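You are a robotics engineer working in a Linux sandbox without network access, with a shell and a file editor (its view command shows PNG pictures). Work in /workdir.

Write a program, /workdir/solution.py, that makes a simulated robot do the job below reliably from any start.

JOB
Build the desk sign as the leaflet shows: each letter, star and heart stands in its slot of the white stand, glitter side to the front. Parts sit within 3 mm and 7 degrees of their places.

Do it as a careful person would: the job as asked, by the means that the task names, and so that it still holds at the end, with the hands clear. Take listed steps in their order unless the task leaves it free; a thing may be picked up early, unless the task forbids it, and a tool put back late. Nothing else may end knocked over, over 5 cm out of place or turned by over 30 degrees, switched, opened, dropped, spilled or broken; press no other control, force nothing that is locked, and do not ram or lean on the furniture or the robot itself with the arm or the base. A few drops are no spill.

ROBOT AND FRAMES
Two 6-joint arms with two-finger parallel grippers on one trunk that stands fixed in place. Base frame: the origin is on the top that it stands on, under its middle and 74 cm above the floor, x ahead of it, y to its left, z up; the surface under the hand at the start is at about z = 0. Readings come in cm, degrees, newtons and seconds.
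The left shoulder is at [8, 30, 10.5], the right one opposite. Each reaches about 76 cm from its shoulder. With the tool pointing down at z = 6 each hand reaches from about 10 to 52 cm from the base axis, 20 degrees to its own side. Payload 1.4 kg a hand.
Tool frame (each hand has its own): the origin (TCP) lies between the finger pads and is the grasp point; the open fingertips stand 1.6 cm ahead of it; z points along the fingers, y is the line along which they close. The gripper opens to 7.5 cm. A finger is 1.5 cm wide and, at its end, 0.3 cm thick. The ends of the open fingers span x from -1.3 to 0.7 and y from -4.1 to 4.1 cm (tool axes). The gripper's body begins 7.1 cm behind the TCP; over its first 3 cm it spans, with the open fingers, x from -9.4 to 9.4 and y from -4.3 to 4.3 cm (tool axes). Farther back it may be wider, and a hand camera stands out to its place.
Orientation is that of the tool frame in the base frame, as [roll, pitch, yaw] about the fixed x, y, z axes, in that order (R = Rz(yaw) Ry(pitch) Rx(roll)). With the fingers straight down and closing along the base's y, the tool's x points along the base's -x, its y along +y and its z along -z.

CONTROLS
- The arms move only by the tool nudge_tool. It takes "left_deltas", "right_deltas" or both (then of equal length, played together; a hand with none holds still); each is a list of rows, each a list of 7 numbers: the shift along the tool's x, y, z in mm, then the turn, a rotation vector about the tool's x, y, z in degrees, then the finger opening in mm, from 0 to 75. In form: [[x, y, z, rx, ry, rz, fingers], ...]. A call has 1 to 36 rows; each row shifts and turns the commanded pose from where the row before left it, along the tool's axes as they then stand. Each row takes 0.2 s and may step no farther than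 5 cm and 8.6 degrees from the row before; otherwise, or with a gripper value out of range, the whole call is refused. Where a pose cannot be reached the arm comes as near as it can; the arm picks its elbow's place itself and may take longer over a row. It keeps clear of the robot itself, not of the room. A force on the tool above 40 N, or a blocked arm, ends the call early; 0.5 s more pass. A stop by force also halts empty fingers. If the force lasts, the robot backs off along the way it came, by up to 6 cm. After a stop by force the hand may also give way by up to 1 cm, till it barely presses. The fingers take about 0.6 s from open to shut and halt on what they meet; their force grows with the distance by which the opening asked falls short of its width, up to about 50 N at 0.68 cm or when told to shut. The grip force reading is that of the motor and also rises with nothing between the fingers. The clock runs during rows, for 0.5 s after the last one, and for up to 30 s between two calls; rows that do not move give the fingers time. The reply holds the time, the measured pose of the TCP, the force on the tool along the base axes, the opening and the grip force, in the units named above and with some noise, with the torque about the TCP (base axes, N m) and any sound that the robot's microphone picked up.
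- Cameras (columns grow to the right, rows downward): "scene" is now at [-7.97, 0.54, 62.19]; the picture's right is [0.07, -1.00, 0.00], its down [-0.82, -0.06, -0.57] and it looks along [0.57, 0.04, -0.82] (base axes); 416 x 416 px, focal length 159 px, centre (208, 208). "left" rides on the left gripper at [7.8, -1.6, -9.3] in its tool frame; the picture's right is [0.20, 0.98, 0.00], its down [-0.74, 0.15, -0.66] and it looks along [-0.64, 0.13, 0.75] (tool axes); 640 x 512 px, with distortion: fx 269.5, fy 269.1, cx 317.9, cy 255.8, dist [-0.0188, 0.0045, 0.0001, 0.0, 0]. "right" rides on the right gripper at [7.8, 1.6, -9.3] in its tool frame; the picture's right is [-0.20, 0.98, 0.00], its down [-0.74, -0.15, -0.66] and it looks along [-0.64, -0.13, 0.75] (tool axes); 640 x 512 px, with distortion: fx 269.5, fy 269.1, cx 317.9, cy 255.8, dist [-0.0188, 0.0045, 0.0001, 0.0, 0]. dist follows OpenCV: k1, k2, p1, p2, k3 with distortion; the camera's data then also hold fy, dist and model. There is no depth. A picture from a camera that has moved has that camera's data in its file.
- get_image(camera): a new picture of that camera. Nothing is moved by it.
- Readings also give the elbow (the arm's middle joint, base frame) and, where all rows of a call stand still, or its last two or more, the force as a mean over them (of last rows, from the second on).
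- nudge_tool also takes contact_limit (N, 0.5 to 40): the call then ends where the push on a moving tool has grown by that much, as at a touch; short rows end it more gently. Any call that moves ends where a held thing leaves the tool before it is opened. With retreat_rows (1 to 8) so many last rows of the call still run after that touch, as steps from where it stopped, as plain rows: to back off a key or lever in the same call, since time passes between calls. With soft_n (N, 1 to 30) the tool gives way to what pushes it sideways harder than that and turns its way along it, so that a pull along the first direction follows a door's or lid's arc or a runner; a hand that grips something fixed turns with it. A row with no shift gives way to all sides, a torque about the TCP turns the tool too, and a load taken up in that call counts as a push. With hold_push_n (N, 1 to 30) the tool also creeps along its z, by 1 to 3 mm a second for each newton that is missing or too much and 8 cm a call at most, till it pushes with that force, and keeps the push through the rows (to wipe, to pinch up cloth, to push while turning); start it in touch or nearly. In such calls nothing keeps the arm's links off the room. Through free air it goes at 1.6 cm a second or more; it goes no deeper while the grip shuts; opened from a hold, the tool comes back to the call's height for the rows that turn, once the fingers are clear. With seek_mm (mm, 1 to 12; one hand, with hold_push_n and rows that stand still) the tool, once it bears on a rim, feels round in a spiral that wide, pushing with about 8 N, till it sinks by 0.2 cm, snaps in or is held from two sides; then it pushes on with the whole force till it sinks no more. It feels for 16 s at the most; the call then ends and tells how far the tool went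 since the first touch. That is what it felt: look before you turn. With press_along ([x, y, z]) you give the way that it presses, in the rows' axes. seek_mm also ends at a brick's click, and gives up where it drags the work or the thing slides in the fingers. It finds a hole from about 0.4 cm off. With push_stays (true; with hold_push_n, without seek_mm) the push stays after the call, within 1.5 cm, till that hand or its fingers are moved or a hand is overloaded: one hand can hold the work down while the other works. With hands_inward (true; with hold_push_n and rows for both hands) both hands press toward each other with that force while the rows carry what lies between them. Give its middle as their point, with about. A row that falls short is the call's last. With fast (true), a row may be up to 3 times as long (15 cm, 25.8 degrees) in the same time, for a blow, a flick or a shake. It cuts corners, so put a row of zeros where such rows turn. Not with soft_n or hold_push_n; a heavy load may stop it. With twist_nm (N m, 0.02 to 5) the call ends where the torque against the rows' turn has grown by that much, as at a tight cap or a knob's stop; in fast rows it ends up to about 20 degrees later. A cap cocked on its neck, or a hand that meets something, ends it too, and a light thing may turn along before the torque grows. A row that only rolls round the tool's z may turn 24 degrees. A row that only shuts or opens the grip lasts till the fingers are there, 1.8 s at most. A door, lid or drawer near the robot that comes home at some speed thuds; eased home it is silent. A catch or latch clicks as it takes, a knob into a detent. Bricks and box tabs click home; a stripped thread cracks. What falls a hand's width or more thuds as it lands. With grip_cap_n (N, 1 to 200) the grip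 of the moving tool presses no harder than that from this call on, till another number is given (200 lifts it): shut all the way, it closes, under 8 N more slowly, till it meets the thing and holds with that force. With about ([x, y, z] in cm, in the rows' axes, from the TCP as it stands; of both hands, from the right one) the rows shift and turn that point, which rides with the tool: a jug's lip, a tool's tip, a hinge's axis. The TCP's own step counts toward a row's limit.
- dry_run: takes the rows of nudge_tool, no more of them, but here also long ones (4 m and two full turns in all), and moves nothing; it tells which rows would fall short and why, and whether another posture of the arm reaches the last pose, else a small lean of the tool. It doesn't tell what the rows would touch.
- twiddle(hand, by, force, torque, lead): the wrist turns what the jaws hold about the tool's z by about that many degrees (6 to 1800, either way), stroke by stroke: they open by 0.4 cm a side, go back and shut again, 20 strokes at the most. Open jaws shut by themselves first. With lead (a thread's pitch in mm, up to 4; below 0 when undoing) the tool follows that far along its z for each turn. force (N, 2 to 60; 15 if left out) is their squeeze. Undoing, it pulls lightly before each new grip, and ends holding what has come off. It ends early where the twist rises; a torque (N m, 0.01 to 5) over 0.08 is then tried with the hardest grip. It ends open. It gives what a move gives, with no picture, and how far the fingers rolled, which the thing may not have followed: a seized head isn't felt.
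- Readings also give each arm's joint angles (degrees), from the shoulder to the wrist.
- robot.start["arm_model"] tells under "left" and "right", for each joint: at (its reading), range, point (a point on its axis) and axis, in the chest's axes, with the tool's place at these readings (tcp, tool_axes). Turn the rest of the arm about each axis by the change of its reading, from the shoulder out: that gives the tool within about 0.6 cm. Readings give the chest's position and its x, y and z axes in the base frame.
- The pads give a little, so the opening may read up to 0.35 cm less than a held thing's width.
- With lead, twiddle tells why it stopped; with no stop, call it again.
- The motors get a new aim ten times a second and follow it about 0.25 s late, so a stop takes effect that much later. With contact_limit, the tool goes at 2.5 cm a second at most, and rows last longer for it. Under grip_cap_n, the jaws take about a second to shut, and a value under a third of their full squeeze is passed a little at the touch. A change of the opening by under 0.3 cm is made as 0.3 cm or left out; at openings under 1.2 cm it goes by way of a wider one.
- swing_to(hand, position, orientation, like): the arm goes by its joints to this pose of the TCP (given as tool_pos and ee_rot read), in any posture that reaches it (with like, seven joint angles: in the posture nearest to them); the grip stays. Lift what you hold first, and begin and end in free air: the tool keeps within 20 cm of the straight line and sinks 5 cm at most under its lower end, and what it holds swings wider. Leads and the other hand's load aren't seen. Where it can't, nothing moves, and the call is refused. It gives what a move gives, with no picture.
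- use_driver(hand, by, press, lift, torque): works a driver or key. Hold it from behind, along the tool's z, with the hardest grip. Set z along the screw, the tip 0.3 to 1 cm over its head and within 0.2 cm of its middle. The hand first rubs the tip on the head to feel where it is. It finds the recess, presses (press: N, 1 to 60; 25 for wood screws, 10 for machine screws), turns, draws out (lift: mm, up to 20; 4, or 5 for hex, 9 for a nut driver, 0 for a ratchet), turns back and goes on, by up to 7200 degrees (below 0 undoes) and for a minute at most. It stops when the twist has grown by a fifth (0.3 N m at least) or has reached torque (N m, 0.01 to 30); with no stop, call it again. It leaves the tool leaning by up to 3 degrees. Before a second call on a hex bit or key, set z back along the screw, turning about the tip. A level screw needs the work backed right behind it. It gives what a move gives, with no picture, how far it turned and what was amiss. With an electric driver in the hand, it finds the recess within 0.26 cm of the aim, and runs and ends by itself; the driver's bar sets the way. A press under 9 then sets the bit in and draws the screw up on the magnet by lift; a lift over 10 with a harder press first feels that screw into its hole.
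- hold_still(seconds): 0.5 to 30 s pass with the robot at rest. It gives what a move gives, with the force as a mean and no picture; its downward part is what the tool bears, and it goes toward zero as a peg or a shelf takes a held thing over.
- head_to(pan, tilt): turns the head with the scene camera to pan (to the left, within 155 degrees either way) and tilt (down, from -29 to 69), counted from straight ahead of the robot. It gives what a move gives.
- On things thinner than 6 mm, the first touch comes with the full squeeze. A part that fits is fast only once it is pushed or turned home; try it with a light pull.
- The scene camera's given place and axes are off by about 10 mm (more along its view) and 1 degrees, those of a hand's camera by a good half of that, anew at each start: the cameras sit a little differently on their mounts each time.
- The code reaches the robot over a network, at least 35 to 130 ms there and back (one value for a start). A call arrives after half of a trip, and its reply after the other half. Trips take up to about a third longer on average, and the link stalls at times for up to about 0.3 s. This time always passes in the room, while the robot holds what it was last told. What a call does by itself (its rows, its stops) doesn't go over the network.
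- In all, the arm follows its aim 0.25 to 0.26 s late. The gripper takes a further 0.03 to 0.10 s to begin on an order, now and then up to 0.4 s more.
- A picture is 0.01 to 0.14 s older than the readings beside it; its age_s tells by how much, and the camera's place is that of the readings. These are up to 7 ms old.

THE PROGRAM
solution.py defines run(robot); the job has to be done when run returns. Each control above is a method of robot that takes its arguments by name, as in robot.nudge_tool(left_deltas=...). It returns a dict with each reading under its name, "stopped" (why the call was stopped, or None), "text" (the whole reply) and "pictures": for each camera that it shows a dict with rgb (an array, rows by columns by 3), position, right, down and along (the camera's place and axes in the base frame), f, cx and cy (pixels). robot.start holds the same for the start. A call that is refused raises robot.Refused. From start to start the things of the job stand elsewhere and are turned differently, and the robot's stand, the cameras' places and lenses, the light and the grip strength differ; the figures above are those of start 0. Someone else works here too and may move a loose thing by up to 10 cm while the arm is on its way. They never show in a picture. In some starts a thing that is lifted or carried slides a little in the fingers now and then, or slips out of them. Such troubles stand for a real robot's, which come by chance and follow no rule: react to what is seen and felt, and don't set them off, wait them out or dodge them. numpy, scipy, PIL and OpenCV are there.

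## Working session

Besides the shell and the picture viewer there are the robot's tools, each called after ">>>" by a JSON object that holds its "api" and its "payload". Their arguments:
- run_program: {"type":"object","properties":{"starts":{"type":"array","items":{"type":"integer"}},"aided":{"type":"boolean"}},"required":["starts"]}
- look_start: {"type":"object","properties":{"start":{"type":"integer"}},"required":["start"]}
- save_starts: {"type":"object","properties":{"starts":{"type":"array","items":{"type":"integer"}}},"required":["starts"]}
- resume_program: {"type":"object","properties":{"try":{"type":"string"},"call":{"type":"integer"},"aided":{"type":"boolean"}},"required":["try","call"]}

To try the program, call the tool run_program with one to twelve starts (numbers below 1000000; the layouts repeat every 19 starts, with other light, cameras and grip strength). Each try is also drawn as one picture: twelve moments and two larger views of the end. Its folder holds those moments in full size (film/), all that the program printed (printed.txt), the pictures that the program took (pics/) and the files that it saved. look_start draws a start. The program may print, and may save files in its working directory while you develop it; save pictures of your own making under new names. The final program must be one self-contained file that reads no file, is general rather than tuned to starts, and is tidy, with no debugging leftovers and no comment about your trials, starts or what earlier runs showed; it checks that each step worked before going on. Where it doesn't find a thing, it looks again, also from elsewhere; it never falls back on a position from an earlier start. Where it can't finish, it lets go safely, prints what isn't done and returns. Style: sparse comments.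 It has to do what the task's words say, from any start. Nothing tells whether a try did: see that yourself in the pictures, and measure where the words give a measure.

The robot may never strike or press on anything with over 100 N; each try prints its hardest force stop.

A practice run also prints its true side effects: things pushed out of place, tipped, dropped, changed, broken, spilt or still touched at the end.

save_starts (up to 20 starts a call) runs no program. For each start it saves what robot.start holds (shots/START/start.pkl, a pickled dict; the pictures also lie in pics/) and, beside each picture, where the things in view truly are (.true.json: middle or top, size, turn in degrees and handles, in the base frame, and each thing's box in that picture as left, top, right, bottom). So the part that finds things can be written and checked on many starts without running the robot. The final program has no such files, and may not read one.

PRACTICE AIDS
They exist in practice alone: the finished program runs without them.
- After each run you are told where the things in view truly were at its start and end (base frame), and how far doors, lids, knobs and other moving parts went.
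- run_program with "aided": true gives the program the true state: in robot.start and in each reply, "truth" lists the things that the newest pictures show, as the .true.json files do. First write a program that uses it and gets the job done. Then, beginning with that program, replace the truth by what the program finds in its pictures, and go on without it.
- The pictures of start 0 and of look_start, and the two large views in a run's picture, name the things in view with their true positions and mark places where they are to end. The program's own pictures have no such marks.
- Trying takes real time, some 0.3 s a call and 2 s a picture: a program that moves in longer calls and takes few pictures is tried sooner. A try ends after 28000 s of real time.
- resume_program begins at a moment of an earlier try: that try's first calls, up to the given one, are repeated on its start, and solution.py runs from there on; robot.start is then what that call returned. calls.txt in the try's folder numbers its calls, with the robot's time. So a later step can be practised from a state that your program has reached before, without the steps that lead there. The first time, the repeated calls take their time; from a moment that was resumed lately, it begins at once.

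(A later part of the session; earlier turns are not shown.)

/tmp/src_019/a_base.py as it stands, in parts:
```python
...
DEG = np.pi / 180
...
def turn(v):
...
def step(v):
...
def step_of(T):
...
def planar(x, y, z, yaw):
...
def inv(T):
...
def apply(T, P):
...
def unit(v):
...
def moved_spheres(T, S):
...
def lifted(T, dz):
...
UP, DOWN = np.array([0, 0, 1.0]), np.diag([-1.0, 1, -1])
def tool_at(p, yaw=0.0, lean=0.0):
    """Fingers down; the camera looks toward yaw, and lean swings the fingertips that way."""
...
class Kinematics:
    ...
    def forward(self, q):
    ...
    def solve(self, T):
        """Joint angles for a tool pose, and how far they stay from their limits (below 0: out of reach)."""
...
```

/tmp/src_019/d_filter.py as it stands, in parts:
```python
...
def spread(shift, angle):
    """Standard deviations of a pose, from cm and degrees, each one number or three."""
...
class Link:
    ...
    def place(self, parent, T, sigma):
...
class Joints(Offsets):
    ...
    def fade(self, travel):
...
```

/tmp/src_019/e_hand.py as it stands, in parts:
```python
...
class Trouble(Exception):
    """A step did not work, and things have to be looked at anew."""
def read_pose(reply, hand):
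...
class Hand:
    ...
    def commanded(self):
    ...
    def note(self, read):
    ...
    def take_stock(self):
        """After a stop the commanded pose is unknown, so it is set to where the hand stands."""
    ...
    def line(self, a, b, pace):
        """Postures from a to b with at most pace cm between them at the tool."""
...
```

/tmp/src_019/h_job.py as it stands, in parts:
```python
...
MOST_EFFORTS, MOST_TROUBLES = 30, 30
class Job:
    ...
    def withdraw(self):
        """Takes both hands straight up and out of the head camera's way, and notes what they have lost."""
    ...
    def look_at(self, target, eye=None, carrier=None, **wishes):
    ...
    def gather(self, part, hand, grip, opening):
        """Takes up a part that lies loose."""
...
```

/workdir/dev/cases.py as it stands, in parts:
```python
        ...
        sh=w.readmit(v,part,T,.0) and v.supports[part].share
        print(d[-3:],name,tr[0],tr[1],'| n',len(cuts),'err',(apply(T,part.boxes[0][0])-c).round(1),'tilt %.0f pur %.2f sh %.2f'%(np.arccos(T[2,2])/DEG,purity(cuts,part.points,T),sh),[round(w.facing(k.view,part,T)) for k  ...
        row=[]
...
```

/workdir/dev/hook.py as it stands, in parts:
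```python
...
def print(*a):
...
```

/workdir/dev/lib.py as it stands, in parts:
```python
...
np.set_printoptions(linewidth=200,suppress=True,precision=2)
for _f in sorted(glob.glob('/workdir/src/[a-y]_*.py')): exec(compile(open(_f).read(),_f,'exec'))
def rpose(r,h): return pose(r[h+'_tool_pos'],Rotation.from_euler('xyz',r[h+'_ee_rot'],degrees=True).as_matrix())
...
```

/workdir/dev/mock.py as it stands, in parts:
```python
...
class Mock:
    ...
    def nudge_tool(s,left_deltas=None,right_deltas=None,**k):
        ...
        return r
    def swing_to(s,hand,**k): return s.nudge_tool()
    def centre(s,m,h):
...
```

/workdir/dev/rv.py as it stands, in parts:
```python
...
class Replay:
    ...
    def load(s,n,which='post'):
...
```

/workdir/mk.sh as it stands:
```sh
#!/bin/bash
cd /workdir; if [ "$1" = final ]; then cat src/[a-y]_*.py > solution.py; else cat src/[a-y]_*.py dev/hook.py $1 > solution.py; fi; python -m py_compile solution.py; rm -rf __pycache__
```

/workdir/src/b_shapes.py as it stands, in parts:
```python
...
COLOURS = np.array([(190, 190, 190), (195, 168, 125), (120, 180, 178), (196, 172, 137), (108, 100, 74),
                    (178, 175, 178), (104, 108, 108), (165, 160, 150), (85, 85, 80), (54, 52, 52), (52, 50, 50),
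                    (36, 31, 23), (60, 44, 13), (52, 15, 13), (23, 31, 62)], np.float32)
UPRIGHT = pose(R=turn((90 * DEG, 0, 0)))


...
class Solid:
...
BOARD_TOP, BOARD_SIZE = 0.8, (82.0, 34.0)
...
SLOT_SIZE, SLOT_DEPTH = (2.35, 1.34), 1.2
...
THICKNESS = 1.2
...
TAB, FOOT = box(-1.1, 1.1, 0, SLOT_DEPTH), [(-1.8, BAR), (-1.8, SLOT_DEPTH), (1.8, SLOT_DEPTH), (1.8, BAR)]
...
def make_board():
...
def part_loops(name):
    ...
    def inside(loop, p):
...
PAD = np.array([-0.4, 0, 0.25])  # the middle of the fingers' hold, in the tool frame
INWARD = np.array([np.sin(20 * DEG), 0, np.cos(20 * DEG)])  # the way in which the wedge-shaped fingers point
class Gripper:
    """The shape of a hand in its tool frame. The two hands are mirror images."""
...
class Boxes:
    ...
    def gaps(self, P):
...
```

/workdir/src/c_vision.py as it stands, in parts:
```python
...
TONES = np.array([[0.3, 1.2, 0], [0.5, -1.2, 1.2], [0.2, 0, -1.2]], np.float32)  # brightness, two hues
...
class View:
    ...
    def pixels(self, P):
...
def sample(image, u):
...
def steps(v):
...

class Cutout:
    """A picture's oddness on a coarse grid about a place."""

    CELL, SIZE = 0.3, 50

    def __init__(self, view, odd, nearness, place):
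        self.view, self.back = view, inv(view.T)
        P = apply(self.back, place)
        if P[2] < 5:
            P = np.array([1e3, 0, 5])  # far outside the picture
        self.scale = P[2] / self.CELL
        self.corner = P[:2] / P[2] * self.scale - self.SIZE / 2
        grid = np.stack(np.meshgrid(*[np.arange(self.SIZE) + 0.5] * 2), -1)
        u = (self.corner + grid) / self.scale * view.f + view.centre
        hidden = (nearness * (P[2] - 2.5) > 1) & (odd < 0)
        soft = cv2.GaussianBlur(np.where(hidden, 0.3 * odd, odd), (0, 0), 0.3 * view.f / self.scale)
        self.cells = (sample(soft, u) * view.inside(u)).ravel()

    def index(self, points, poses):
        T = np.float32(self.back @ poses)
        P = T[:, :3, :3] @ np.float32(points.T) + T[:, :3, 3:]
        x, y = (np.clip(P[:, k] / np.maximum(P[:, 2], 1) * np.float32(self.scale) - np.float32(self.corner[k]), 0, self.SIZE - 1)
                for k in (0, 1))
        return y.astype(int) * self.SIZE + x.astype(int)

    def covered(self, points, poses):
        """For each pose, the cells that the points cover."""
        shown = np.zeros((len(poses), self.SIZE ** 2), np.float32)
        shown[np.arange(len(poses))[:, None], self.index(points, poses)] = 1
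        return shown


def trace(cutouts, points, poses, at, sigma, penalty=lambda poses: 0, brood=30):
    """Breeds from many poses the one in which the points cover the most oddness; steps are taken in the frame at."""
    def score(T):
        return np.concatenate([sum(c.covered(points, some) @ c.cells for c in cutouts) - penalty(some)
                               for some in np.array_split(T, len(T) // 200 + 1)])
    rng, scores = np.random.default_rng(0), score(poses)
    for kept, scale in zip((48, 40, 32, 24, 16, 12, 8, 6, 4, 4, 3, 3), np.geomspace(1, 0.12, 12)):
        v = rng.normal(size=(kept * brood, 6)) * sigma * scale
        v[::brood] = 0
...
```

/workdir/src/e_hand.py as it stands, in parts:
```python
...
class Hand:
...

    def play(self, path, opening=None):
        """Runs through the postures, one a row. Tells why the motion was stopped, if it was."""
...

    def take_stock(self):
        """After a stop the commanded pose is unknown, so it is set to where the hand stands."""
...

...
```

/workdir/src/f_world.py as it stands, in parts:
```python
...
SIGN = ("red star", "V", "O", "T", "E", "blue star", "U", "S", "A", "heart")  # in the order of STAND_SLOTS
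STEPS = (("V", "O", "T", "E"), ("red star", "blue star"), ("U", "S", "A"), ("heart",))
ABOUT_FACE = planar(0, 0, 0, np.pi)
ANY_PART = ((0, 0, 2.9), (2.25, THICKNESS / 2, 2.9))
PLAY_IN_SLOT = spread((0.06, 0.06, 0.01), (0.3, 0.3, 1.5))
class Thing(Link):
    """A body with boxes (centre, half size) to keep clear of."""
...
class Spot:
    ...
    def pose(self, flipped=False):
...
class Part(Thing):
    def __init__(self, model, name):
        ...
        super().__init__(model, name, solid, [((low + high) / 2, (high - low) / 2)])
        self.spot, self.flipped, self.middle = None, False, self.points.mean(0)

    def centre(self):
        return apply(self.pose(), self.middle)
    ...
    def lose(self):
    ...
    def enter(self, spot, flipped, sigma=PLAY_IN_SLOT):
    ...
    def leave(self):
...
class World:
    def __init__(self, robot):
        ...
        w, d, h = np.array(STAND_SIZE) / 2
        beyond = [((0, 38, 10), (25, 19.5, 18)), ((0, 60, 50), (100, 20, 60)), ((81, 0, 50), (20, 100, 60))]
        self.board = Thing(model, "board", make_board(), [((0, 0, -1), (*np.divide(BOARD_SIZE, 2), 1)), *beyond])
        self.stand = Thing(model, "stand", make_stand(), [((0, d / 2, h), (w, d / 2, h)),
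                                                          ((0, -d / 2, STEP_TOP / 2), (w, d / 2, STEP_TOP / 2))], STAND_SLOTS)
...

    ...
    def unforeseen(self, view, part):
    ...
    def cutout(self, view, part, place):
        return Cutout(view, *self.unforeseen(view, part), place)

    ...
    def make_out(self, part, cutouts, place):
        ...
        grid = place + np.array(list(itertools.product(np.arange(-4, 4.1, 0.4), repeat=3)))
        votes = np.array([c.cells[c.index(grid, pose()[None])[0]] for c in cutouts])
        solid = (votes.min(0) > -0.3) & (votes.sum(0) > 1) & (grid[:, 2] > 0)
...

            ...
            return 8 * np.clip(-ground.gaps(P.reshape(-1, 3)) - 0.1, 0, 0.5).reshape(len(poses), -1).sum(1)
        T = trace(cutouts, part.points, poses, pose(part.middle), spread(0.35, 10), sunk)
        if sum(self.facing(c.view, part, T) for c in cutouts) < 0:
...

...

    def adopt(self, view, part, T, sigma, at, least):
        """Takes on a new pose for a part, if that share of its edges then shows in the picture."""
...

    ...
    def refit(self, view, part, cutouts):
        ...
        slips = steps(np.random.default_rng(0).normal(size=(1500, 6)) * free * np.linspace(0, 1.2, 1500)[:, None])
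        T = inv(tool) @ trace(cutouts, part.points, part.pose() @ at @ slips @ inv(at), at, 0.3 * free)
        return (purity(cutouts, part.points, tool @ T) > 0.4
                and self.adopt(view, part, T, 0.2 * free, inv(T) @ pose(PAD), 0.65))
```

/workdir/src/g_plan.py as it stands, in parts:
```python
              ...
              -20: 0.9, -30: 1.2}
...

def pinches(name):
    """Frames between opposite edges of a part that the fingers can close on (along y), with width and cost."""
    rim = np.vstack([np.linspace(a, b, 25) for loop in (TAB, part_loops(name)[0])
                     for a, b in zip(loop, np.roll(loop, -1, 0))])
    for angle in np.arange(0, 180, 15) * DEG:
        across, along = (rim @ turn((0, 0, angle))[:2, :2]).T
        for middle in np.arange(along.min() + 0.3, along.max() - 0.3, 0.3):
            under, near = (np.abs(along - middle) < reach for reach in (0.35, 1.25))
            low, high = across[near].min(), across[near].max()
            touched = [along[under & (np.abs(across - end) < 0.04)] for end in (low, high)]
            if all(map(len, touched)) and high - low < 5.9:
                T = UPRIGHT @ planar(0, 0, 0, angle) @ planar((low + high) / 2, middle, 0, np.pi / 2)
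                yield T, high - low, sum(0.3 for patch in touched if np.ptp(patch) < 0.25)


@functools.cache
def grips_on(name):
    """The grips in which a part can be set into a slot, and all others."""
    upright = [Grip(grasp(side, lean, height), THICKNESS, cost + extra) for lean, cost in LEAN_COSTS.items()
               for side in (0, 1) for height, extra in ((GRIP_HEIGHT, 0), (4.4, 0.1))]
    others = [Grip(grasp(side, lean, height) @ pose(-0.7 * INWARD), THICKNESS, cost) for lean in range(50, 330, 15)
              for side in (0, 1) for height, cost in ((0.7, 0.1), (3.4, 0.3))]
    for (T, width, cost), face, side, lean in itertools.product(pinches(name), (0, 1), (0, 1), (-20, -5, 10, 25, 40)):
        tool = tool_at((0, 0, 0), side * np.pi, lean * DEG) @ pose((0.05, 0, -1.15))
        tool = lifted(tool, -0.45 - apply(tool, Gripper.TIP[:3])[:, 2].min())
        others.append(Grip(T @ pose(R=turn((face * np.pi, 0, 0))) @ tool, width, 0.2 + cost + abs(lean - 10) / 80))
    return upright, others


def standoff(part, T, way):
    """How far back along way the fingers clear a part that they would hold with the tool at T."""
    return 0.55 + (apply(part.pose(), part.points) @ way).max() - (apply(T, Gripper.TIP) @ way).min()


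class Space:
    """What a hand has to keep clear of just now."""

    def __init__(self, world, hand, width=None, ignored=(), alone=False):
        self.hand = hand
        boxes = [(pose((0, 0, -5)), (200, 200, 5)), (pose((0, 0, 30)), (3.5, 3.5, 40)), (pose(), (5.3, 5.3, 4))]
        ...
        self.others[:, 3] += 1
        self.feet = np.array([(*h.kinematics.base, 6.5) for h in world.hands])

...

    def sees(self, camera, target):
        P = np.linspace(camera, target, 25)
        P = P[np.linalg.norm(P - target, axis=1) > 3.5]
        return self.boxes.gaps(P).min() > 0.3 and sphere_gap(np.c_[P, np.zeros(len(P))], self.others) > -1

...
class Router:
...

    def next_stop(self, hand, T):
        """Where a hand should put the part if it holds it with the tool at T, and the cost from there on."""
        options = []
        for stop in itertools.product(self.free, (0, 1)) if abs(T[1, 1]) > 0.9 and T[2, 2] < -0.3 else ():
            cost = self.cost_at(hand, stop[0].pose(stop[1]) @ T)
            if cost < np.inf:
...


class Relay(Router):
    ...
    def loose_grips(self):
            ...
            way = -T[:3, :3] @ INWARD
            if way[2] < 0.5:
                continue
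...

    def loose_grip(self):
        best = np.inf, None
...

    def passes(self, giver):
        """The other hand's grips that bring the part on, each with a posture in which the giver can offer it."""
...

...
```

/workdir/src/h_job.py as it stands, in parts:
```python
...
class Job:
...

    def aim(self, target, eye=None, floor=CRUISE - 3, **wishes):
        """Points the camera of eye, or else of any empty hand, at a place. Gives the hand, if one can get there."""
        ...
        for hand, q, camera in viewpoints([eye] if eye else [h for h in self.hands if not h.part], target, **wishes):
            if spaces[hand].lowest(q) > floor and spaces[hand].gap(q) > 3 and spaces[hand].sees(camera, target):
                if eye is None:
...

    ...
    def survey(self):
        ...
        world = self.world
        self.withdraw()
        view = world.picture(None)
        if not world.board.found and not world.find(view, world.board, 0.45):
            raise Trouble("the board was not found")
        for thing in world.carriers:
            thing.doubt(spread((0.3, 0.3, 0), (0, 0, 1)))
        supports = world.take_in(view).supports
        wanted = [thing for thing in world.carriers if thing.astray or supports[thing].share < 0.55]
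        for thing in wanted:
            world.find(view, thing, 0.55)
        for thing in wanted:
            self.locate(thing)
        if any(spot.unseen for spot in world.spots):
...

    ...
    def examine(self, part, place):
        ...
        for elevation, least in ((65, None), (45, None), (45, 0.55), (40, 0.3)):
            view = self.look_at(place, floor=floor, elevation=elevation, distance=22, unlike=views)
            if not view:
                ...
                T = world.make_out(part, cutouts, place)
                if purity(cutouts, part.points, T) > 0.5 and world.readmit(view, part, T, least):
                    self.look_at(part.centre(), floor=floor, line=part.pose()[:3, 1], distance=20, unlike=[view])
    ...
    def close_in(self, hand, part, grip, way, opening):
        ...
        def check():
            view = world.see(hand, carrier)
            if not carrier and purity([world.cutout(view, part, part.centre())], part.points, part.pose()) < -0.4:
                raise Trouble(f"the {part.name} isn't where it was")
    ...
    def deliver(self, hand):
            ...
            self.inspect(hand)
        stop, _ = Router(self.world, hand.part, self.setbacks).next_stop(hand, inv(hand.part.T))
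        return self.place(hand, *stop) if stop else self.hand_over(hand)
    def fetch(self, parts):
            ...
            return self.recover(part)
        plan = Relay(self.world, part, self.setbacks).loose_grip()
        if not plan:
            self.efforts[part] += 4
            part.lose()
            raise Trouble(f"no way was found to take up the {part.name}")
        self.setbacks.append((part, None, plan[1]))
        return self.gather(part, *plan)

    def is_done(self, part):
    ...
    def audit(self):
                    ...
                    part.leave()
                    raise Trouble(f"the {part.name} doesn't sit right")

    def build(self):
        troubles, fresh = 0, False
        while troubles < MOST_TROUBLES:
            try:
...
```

```bash
cd /workdir; cat > /tmp/sub.py <<'EOF'
def sub(f,a,b,n=1):
    f='/workdir/src/'+{'a':'a_base','b':'b_shapes','c':'c_vision','d':'d_filter','e':'e_hand','f':'f_world','g':'g_plan','h':'h_job'}[f]+'.py'
    s=open(f).read(); assert s.count(a)>=1,(f,a); open(f,'w').write(s.replace(a,b,n))
def between(f,a,b,new):
    f='/workdir/src/'+{'a':'a_base','b':'b_shapes','c':'c_vision','d':'d_filter','e':'e_hand','f':'f_world','g':'g_plan','h':'h_job'}[f]+'.py'
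    s=open(f).read(); i=s.index(a); j=s.index(b,i) if b else len(s); open(f,'w').write(s[:i]+new+s[j:])
EOF
cp /tmp/sub.py dev/sub.py; cd dev; python - <<'EOF'
from sub import *
between('c','class Cutout:',None,'''class Cutout:
    """What a picture shows of a part near a place, on a coarse grid: oddness, and likeness to its glitter."""

    CELL, SIZE = 0.3, 50

    def __init__(self, view, odd, nearness, part, place):
        self.view, self.back, self.part = view, inv(view.T), part
        P = apply(self.back, place)
        if P[2] < 5:
            P = np.array([1e3, 0, 5])  # far outside the picture
        self.scale = P[2] / self.CELL
        self.corner = P[:2] / P[2] * self.scale - self.SIZE / 2
        grid = np.stack(np.meshgrid(*[np.arange(self.SIZE) + 0.5] * 2), -1)
        u = (self.corner + grid) / self.scale * view.f + view.centre
        hidden = (nearness * (P[2] - 2.5) > 1) & (odd < 0)
        tint = cv2.blur(view.hues, (3, 3)) @ np.float32(unit((COLOURS @ TONES)[part.glitter, 1:]))
        maps = np.where(hidden, 0.3 * odd, odd), np.clip((tint - 0.36) / 0.12, -0.5, 1) * (odd > 0)
        self.odd, self.glitter = ((sample(cv2.GaussianBlur(m, (0, 0), 0.3 * view.f / self.scale), u) * view.inside(u)).ravel()
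                                  for m in maps)

    def index(self, points, poses):
        T = np.float32(self.back @ poses)
        P = T[:, :3, :3] @ np.float32(points.T) + T[:, :3, 3:]
        x, y = (np.clip(P[:, k] / np.maximum(P[:, 2], 1) * np.float32(self.scale) - np.float32(self.corner[k]), 0, self.SIZE - 1)
                for k in (0, 1))
        return y.astype(int) * self.SIZE + x.astype(int)

    def covered(self, points, poses):
        """For each pose, the cells that the points cover."""
        shown = np.zeros((len(poses), self.SIZE ** 2), np.float32)
        shown[np.arange(len(poses))[:, None], self.index(points, poses)] = 1
        return shown

    def sparkle(self, poses):
        """For each pose, how much glitter shows where the part's front would."""
        facing = np.sum(poses[:, :3, 1] * (poses[:, :3, 3] - self.view.T[:3, 3]), 1) > 0
        return facing * (self.covered(self.part.front, poses) @ self.glitter)

    def score(self, poses):
        return self.covered(self.part.points, poses) @ self.odd + self.sparkle(poses)


def trace(cutouts, poses, at, sigma, penalty=lambda poses: 0, brood=30):
    """Breeds from many poses the one that suits the pictures best; steps are taken in the frame at."""
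    def score(T):
        return np.concatenate([sum(c.score(some) for c in cutouts) - penalty(some)
                               for some in np.array_split(T, len(T) // 200 + 1)])
    rng, scores = np.random.default_rng(0), score(poses)
    for kept, scale in zip((80, 64, 48, 32, 24, 16, 8, 6, 4, 4, 3, 3), np.geomspace(1, 0.12, 12)):
        v = rng.normal(size=(kept * brood, 6)) * sigma * scale
        v[::brood] = 0
        trials = np.repeat(poses[np.argsort(-scores)[:kept]], brood, 0) @ at @ steps(v) @ inv(at)
        table = score(trials).reshape(kept, brood)
        poses, scores = trials[np.arange(kept) * brood + table.argmax(1)], table.max(1)
    return poses[scores.argmax()]


def purity(cutouts, T):
    """The mean oddness under the part at pose T, where it can be told."""
    under = np.concatenate([c.odd[c.covered(c.part.points, T[None])[0] > 0] for c in cutouts])
    return under.sum() / (np.abs(under).sum() + 5)


def back_to_front(cutouts, T):
    """Whether the glitter is on the other face than pose T has it."""
    as_is, turned = sum(c.sparkle(np.array([T, T @ ABOUT_FACE])) for c in cutouts)
    return turned - as_is > 15
''')
sub('f','ABOUT_FACE = planar(0, 0, 0, np.pi)\n','')
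sub('b','UPRIGHT = pose(R=turn((90 * DEG, 0, 0)))\n','UPRIGHT, ABOUT_FACE = pose(R=turn((90 * DEG, 0, 0))), planar(0, 0, 0, np.pi)\n')
sub('f','''        self.spot, self.flipped, self.middle = None, False, self.points.mean(0)
''','''        self.spot, self.flipped, self.middle = None, False, self.points.mean(0)
        self.front = self.points[(self.points[:, 1] < -0.4) & (self.points[:, 2] > SLOT_DEPTH)]
''')
sub('f','Cutout(view, *self.unforeseen(view, part), place)','Cutout(view, *self.unforeseen(view, part), part, place)')
sub('f','c.cells[c.index','c.odd[c.index')
between('f','        T = trace(cutouts, part.points, poses, pose(part.middle)','    def adopt','''        T = trace(cutouts, poses, pose(part.middle), spread(0.35, 10), sunk)
        body = pose((0, 0, 3.5))
        likes = [T @ body @ pose(R=turn(v)) @ inv(body) for v in (np.zeros(3), *np.pi * np.eye(3))]
        return trace(cutouts, np.repeat(likes, 20, 0), body, spread(0.2, 6), sunk)

''')
sub('f','trace(cutouts, part.points, part.pose()','trace(cutouts, part.pose()')
sub('f','purity(cutouts, part.points, tool @ T)','purity(cutouts, tool @ T)')
sub('h','purity(cutouts, part.points, T)','purity(cutouts, T)')
sub('h','part.centre())], part.points, part.pose())','part.centre())], part.pose())')
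s=open('cases.py').read()
s=s.replace('purity(cuts,part.points,T)','purity(cuts,T)').replace('[round(w.facing(k.view,part,T)) for k in cuts]','sum(k.sparkle(np.array([T,T@ABOUT_FACE])) for k in cuts).round()').replace('k.cells','k.odd')
open('cases.py','w').write(s)
EOF
python cases.py
```

```text
110 T [7.9, 12.0, 0.6] 90 | n 3 err [ 0.8  0.4 -0.2] tilt 91 pur 0.96 sh 0.86 [   0. -120.] 2s
110 red star [29.2, -24.4, 3.1] 90 | n 3 err [ 1.3  0.6 -0.1] tilt 90 pur 0.89 sh 0.96 [251.   0.] 2s
110 E [46.1, 29.5, 1.4] 90 | n 3 err [ 0.7  0.9 -0. ] tilt 87 pur 0.94 sh 0.91 [218.   0.] 2s
112 T [20.4, 12.6, 2.7] 118 | n 3 err [ 0.6 -0.2 -0. ] tilt 119 pur 0.94 sh 0.81 [142.   0.] 2s
112 E [39.5, 20.2, 1.4] 90 | n 3 err [ 0.7 -0.4 -0.1] tilt 90 pur 0.94 sh 0.99 [   0. -122.] 2s
112 blue star [38.6, 15.5, 2.8] 83 | n 3 err [ 0.5 -0.3  0.1] tilt 79 pur 0.94 sh 0.66 [148.   0.] 2s
112 U [18.3, 2.5, 2.6] 92 | n 3 err [ 0.5 -0.3 -0.2] tilt 90 pur 0.88 sh 0.84 [  0. -74.] 3s
112 A [36.1, 20.5, 3.0] 97 | n 3 err [ 0.6 -0.3 -0.1] tilt 99 pur 0.93 sh 0.86 [143.   0.] 3s
113 red star [37.2, -13.1, 2.8] 82 | n 3 err [ 0.5 -0.3 -0.1] tilt 81 pur 0.84 sh 0.75 [56. -5.] 2s
114 V [44.8, -25.4, 1.4] 90 | n 3 err [-0.3  0.3 -0.1] tilt 92 pur 0.89 sh 0.99 [   0. -111.] 2s
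114 blue star [55.3, 10.9, 2.8] 83 | n 3 err [-0.4  0.4  0. ] tilt 83 pur 0.95 sh 0.91 [255.   0.] 2s
114 U [32.8, 22.0, 2.6] 92 | n 3 err [-0.5  0.3 -0.4] tilt 97 pur 0.45 sh 0.80 [  0. -35.] 2s
114 S [34.7, -15.2, 2.8] 63 | n 3 err [-0.5  0.2 -0.1] tilt 63 pur 0.81 sh 0.65 [102.   0.] 2s
114 A [26.2, 36.6, 2.6] 117 | n 3 err [-0.8  0.4 -0.1] tilt 108 pur 0.52 sh 0.89 [   0. -109.] 2s
115 T [29.6, 25.8, 1.4] 90 | n 3 err [ 0.3 -0.5 -0.1] tilt 88 pur 0.86 sh 0.85 [153.   0.] 2s
116 T [15.0, 25.8, 1.1] 80 | n 3 err [ 0.6  0.1 -0.4] tilt 79 pur 0.84 sh 0.51 [133.   0.] 2s
117 red star [20.3, -23.2, 1.1] 100 | n 3 err [-0.5 -0.  -0.3] tilt 100 pur 0.96 sh 0.75 [256.   0.] 2s
117 blue star [38.9, -5.3, 3.2] 116 | n 3 err [-0.6  0.  -0.3] tilt 123 pur 0.75 sh 0.67 [  0. -49.] 2s
117 heart [43.6, -19.6, 1.4] 90 | n 3 err [-0.3 -0.2 -0. ] tilt 92 pur 0.95 sh 0.95 [348.   0.] 3s
```

```bash
cd /workdir/dev; cat > an4.py <<'EOF'
from rv import *
import collections
R=collections.defaultdict(list);bad=[]
for d in sorted(glob.glob('/workdir/runs/01[578]_*')):
    r=Replay(d);w=r.w;N=len(glob.glob(d+'/v*.pkl'))
    for n in [*range(3,N-6,9),*range(N-6,N)]:
        try: v=r.load(n)
        except Exception: continue
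        if not v.eye: continue
        for p in w.parts.values():
            if not p.spot: continue
            ray=p.centre()-v.T[:3,3];dist=np.linalg.norm(ray);c=ray@p.pose()[:3,1]/dist
            if abs(c)<.5 or dist>36 or not v.inside(v.pixels(apply(inv(v.T),p.centre())),30): continue
            k=w.cutout(v,p,p.centre());a,b=k.sparkle(np.array([p.pose(),p.pose()@ABOUT_FACE]))
            if purity([k],p.pose())<.5: continue
            R[p.glitter,c>0].append(b-a)
            if b-a>0: bad.append((d[-3:],n,p.name,w.spots.index(p.spot),round(c,2),round(a),round(b)))
for k,x in sorted(R.items()): print(k,len(x),np.percentile(x,[0,25,50,75,95,100]).round())
print(bad[:40])
EOF
python an4.py
```

```text
(12, np.False_) 32 [-45. -40. -30. -22.  -8.  -2.]
(12, np.True_) 36 [-106.  -61.  -53.  -38.  -18.  -11.]
(13, np.False_) 11 [-42. -40. -36. -32. -30. -29.]
(13, np.True_) 31 [-139. -101.  -80.  -67.  -53.  -46.]
(14, np.True_) 22 [-87. -72. -67. -64. -52. -43.]
[]
```

```bash
cd /workdir/dev; python - <<'EOF'
from sub import *
# leaflet
sub('f','''        beyond = [((0, 38, 10), (25, 19.5, 18)), ((0, 60, 50), (100, 20, 60)), ((81, 0, 50), (20, 100, 60))]
        self.board = Thing(model, "board", make_board(), [((0, 0, -1), (*np.divide(BOARD_SIZE, 2), 1)), *beyond])
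''','''        leaflet = [((0, y + 15, 0), (25, 15, z)) for y, z in ((18.5, 4), (20.3, 8), (22.2, 14), (25, 28))]
        walls = [((0, 60, 50), (100, 20, 60)), ((81, 0, 50), (20, 100, 60))]
        self.board = Thing(model, "board", make_board(), [((0, 0, -1), (*np.divide(BOARD_SIZE, 2), 1)), *leaflet, *walls])
''')
# pinches
between('g','def pinches(name):','def standoff','''def pinches(name):
    """Frames between opposite edges of a part that the fingers can close on (along y).

    With each come its width, its cost, and whether the fingers can get there from -x and from +x.
    """
    rim = np.vstack([np.linspace(a, b, 25) for loop in (TAB, part_loops(name)[0])
                     for a, b in zip(loop, np.roll(loop, -1, 0))])
    for angle in np.arange(0, 180, 15) * DEG:
        across, along = (rim @ turn((0, 0, angle))[:2, :2]).T
        for middle in np.arange(along.min() + 0.3, along.max() - 0.3, 0.3):
            under, near = (np.abs(along - middle) < reach for reach in (0.35, 1.25))
            low, high = across[near].min(), across[near].max()
            touched = [along[under & (np.abs(across - end) < 0.04)] for end in (low, high)]
            if all(map(len, touched)) and high - low < 5.9:
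                T = UPRIGHT @ planar(0, 0, 0, angle) @ planar((low + high) / 2, middle, 0, np.pi / 2)
                wider = along[(across < low - 0.04) | (across > high + 0.04)]
                yield (T, high - low, sum(0.3 for patch in touched if np.ptp(patch) < 0.25),
                       ((wider > middle).all(), (wider < middle).all()))


@functools.cache
def grips_on(name):
    """The grips in which a part can be set into a slot, and all others."""
    upright = [Grip(grasp(side, lean, height), THICKNESS, cost + extra) for lean, cost in LEAN_COSTS.items()
               for side in (0, 1) for height, extra in ((GRIP_HEIGHT, 0), (4.4, 0.1))]
    others = [Grip(grasp(side, lean, height) @ pose(-0.7 * INWARD), THICKNESS, cost) for lean in range(50, 330, 15)
              for side in (0, 1) for height, cost in ((0.7, 0.1), (3.4, 0.3))]
    for (T, width, cost, is_open), face, side in itertools.product(pinches(name), (0, 1), (0, 1)):
        T = T @ pose(R=turn((face * np.pi, 0, 0)))
        for lean in (-20, -5, 10, 25, 40):
            tool = tool_at((0, 0, 0), side * np.pi, lean * DEG) @ pose((0.05, 0, -1.15))
            tool = lifted(tool, -0.45 - apply(tool, Gripper.TIP[:3])[:, 2].min())
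            others.append(Grip(T @ tool, width, 0.2 + cost + abs(lean - 10) / 80))
        for lean in (60, 80, 100, 120, 140, 160) if is_open[side] else ():
            others.append(Grip(T @ tool_at((0, 0, 0), side * np.pi, lean * DEG) @ pose((0.1, 0, -0.9)), width, 0.7 + cost))
    return upright, others


''')
sub('g','if way[2] < 0.5:','if way[2] < 0.3:')
between('g','    def loose_grip(self):','    def passes','''    def ranked_grips(self):
        """Hand, grip and opening for taking up the part; each hand-over that would have to follow counts against it."""
        ranked = []
        for cost, hand, grip, opening in sorted(self.loose_grips(), key=lambda option: option[0])[:200]:
            if not self.next_stop(hand, grip.T)[0]:
                cost += 0.8 if any(self.finishers(hand, grip)) else 1.6
            ranked.append((cost, (hand, grip, opening)))
        return [plan for _, plan in sorted(ranked, key=lambda option: option[0])]

''')
sub('g','''    def next_stop(self, hand, T):
        """Where a hand should put the part if it holds it with the tool at T, and the cost from there on."""''','''    def next_stop(self, hand, T, short=0.0):
        """Where a hand should put the part if it holds it with the tool at T, and the cost from there on.

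        It may let go when the part is still short of the slot's bottom by that much.
        """''')
sub('g','cost = self.cost_at(hand, stop[0].pose(stop[1]) @ T)','cost = self.cost_at(hand, lifted(stop[0].pose(stop[1]) @ T, short))')
sub('h','next_stop(hand, inv(hand.part.T))','next_stop(hand, inv(hand.part.T), 0.4)')
sub('g','self.feet = np.array([(*h.kinematics.base, 6.5) for h in world.hands])','self.feet = np.array([(*h.kinematics.base, 7.5) for h in world.hands])')
# hand
between('e','    def play(self','    def take_stock','''    def rows(self, path):
        """The rows that lead through the postures, and the commanded pose after them."""
        rows, command = [], self.command
        for q in path:
            row = np.round(step_of(inv(command) @ self.kinematics.forward(q)) / self.ROW, 1)
            command = command @ step(row * self.ROW)
            rows.append([*map(float, row), round(10.0 * self.opening, 1)])
        return {self.name + "_deltas": rows}, command

    def is_allowed(self, path):
        """Whether the robot finds the way through the postures clear of itself."""
        with contextlib.suppress(self.robot.Refused):
            return "fall short" not in self.robot.dry_run(**self.rows(path[::-(len(path) // 30 + 1)][::-1])[0])["text"]
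        return True

    def play(self, path, opening=None):
        """Runs through the postures, one a row. Tells why the motion was stopped, if it was."""
        self.opening = self.opening if opening is None else opening
        path = [q for a, b in zip([self.commanded(), *path], path) for q in self.line(a, b, 4.5)]
        for first in range(0, len(path), 36):
            chunk = path[first:first + 36]
            travel = np.abs(np.diff([self.commanded(), *chunk], axis=0)).sum(0)
            rows, command = self.rows(chunk)
            try:
                self.reply = self.robot.nudge_tool(**rows)
            except self.robot.Refused as refusal:
                return str(refusal)
            self.command, self.width = command, self.reply[self.name + "_width"]
            self.note(read_pose(self.reply, self.name))
            self.joints.fade(travel)
            fell_short = "out of reach" in self.reply["text"] or np.abs(self.joints.read - chunk[-1]).max() > 12 * DEG
            if self.reply["stopped"] or fell_short:
                why = self.reply["stopped"] or "it fell short"
                self.take_stock()
                return why
        return None

''')
# job
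sub('h','purity(cutouts, T) > 0.5 and','purity(cutouts, T) > 0.35 and')
sub('h','''        plan = Relay(self.world, part, self.setbacks).loose_grip()
        if not plan:
            self.efforts[part] += 4
            part.lose()
            raise Trouble(f"no way was found to take up the {part.name}")
        self.setbacks.append((part, None, plan[1]))
        return self.gather(part, *plan)
''','''        self.withdraw()
        for hand, grip, opening in Relay(self.world, part, self.setbacks).ranked_grips():
            T = part.pose() @ grip.T
            path = Space(self.world, hand, opening).path(hand.solve(T @ pose(-7 * INWARD))[0])
            if path and hand.is_allowed([*path, hand.solve(T @ pose(0.5 * INWARD))[0]]):
                self.setbacks.append((part, None, grip))
                return self.gather(part, hand, grip, opening)
        self.efforts[part] += 8
        if self.efforts[part] < MOST_EFFORTS:
            part.lose()
        raise Trouble(f"no way was found to take up the {part.name}")
''')
sub('h','''                    raise Trouble(f"the {part.name} doesn't sit right")
''','''                    raise Trouble(f"the {part.name} doesn't sit right")
                if back_to_front([self.world.cutout(view, part, part.centre())], part.pose()):
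                    part.enter(part.spot, True)
                    raise Trouble(f"the {part.name} faces the back")
''')
s=open('mock.py').read()
s=s.replace("    def swing_to(","    def dry_run(s,**k): return {'text':''}\n    def swing_to(");open('mock.py','w').write(s)
EOF
cat > cover.py <<'EOF'
from rv import *
ims=[]
for d,name,k,T in pickle.load(open('/tmp/fits.pkl','rb')):
    r=Replay(d);w=r.w;v=r.load(k);p=w.parts[name];p.leave();p.place(None,T,np.zeros(6));p.found=True
    for h in w.hands: h.part=None;h.joints.read=REST;h.command=h.kinematics.forward(REST)
    t=time.time();R=Relay(w,p,[]);P=R.ranked_grips();txt=''
    if P:
        h,g,o=P[0];txt='%s at %s way %s w %.1f c %.1f'%(h.name,apply(g.T,PAD).round(1),(T[:3,:3]@g.T[:3,:3]@INWARD).round(1),g.width,g.cost)+(' direct' if R.next_stop(h,g.T)[0] else ' pass' if any(R.finishers(h,g)) else ' chain')
    print(d[-3:],name,p.centre().round(0),len(P),txt,'%.0fs'%(time.time()-t))
print({n:len(grips_on(n)[1]) for n in SIGN})
EOF
python cover.py
```

```text
110 T [ 9. 12.  0.] 126 left at [0.  1.4 1.4] way [-0.2  0.  -1. ] w 3.6 c 0.2 pass 24s
110 red star [ 30. -24.   3.] 48 right at [ 0.  -1.4  1.4] way [-0.2  0.  -1. ] w 3.6 c 0.2 pass 5s
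110 E [47. 30.  1.] 75 left at [-0.  -1.4  1.3] way [-0.2  0.1 -1. ] w 3.6 c 0.2 pass 12s
112 T [21. 12.  3.] 173 left at [-0.  -1.2  1. ] way [ 0.3  0.1 -0.9] w 3.6 c 0.2 pass 21s
112 E [40. 20.  1.] 111 left at [0.  1.4 1.4] way [-0.  -0.2 -1. ] w 3.6 c 0.2 pass 15s
112 blue star [39. 15.  3.] 28 left at [0.7 0.  3.6] way [-0.1 -0.1 -1. ] w 1.2 c 0.3 direct 4s
112 U [19.  2.  2.] 45 right at [0.6 0.  3.8] way [ 0.3  0.4 -0.9] w 1.2 c 0.3 direct 9s
112 A [37. 20.  3.] 88 left at [ 0.  -1.2  1.7] way [-0.3  0.  -0.9] w 4.5 c 0.8 pass 15s
113 red star [ 38. -13.   3.] 7 right at [-0.7  0.   0.7] way [-0.  -0.2 -1. ] w 1.2 c 0.1 pass 3s
114 V [ 45. -25.   1.] 55 right at [0.  1.4 1. ] way [-0.1 -0.1 -1. ] w 3.6 c 0.2 pass 6s
114 blue star [55. 11.  3.] 9 left at [ 0.7 -0.3  2.9] way [ 0.5  0.1 -0.9] w 5.7 c 1.0 chain 3s
114 U [32. 22.  2.] 0  2s
114 S [ 34. -15.   3.] 13 right at [ 0.  -1.3  4.7] way [-0.1 -0.4 -0.9] w 3.2 c 0.7 chain 4s
114 A [26. 37.  3.] 101 left at [0.3 1.2 2.8] way [ 0.3 -0.3 -0.9] w 5.5 c 0.2 chain 23s
115 T [30. 25.  1.] 33 left at [-0.  -1.6  0.9] way [-0.2 -0.1 -1. ] w 3.6 c 0.2 pass 6s
116 T [16. 26.  1.] 1 right at [ 0.1 -1.4  5.3] way [-0.   0.3 -1. ] w 3.4 c 1.2 chain 3s
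117 red star [ 20. -24.   1.] 74 right at [ 0.  -1.2  1.4] way [ 0.3 -0.2 -0.9] w 3.6 c 0.2 pass 10s
117 blue star [38. -5.  3.] 1 left at [-0.4  0.6  2.3] way [-0.4 -0.3 -0.9] w 4.9 c 1.3 pass 2s
117 heart [ 43. -20.   1.] 88 right at [-0.2 -1.6  3.4] way [ 0.2  0.2 -1. ] w 4.1 c 0.6 pass 18s
{'red star': 856, 'V': 628, 'O': 824, 'T': 1104, 'E': 808, 'blue star': 856, 'U': 772, 'S': 1100, 'A': 692, 'heart': 1140}
```

```bash
cd /workdir/dev; cat > an5.py <<'EOF'
from rv import *
d,name,k,T=pickle.load(open('/tmp/fits.pkl','rb'))[int(sys.argv[1])]
r=Replay(d);w=r.w;v=r.load(k);p=w.parts[name];p.leave();p.place(None,T,np.zeros(6));p.found=True
print((inv(w.stand.pose())@T).round(2), apply(inv(w.stand.pose()),p.centre()))
out=[]
for h in w.hands:
    for g in sum(grips_on(name),[]):
        G=T@g.T;way=-G[:3,:3]@INWARD
        if way[2]<.3: continue
        spare=min(h.solve(pose(s)@G)[1] for s in(0*way,6*way,3*UP))/DEG
        if spare<0: continue
        sp=Space(w,h,round(min(g.width+1.2,7.5),1),[p],True);q=h.solve(pose(.4*way)@G)[0]
        own=moved_spheres(h.forward(q),sp.own);gg=sp.boxes.gaps(own[:,:3])-own[:,3];i=gg.argmin()
        out.append((round(sp.gap(q),2),round(spare),h.name,way.round(1),round(g.width,1),sp.own[i].round(1),apply(inv(w.stand.pose()),own[i,:3]).round(1)))
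for o in sorted(out,key=lambda o:-o[0])[:10]: print(*o)
EOF
python an5.py 11
```

```text
[[  0.57   0.64  -0.51 -16.38]
 [ -0.24  -0.47  -0.85   3.42]
 [ -0.78   0.61  -0.11   1.71]
 [  0.     0.     0.     1.  ]] [-17.76   1.15   1.4 ]
-0.28 19 left [0.2 0.5 0.9] 5.5 [-0.6  3.6  1.7  0. ] [-20.8  -1.4   1.4]
-0.34 5 left [0.4 0.4 0.8] 1.2 [0.8 1.8 0.1 0. ] [-20.4   0.9   1. ]
-0.35 8 left [0.3 0.7 0.7] 5.5 [-0.6  3.6  1.7  0. ] [-20.4  -1.6   1. ]
-0.42 8 left [0.3 0.7 0.7] 5.5 [-0.6  3.6  1.7  0. ] [-20.6  -1.5   1.3]
-0.45 20 left [0.2 0.6 0.8] 1.2 [ 0.8  2.  -0.8  0. ] [-21.1   0.6   1.2]
-0.45 20 left [0.2 0.5 0.9] 5.5 [ 0.8 -3.6  1.7  0. ] [-15.5   3.9   2. ]
-0.5 9 left [0.3 0.7 0.7] 5.5 [-1.2  3.8  0.9  0. ] [-21.2  -1.3   1.2]
-0.51 20 left [0.2 0.5 0.9] 5.5 [-0.6  3.6  1.7  0. ] [-20.6  -1.5   1.2]
-0.58 33 left [0.  0.7 0.7] 1.2 [-0.6 -1.5  1.7  0. ] [-15.4   2.7   2.6]
-0.66 21 left [0.2 0.6 0.8] 1.2 [-0.6 -1.5  1.7  0. ] [-15.3   2.6   2.5]
```

```bash
cd /workdir/dev; python - <<'EOF'
from sub import *
sub('g','''    def sees(self, camera, target):
        P = np.linspace(camera, target, 25)
        P = P[np.linalg.norm(P - target, axis=1) > 3.5]
''','''    def sees(self, camera, target, radius):
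        """Whether nothing hides a ball of that radius."""
        P = np.linspace(camera, target + radius * unit(camera - target), 25)
''')
sub('h','floor=CRUISE - 3, **wishes):','floor=CRUISE - 3, radius=4, **wishes):')
sub('h','sees(camera, target):','sees(camera, target, radius):')
sub('h','view = self.look_at(place, floor=floor, elevation=elevation, distance=22, unlike=views)','view = self.look_at(place, floor=floor, radius=1.8, elevation=elevation, distance=22, unlike=views)')
EOF
cd ..; ./mk.sh; cd dev; (python mock.py 3 - flat - edge > /tmp/m3.txt 2>&1 &) ; python mock.py 9 edge - slip - - flat > /tmp/m9.txt 2>&1; sleep 20; grep -v seated /tmp/m3.txt | cut -c1-170| tail -20;  grep -v seated /tmp/m9.txt | cut -c1-170| tail -20
```

```text
   MOCK drop O flat 37 [ 32.9  -42.04   0.59] [ 0. -1.  0.]
[58] Looking again: the right hand was stopped: the held thing left the tool.
[348] The sign is built.
[348] real 204 cpu 201 {'survey': 2, 'pick': 10, 'land': 20, 'recover': 1, 'gather': 1, 'inspect': 2, 'pass': 1, 'confirm': 2}
MOCK result all done 229
   MOCK slip O 56
   MOCK drop T flat 103 [41.03 33.    1.39] [ 0. -1.  0.]
[160] Looking again: the left hand was stopped: the held thing left the tool.
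[518] The sign is built.
[518] real 247 cpu 262 {'survey': 2, 'pick': 17, 'land': 34, 'recover': 1, 'gather': 1, 'inspect': 2, 'pass': 1, 'confirm': 2}
MOCK result all done 337
```

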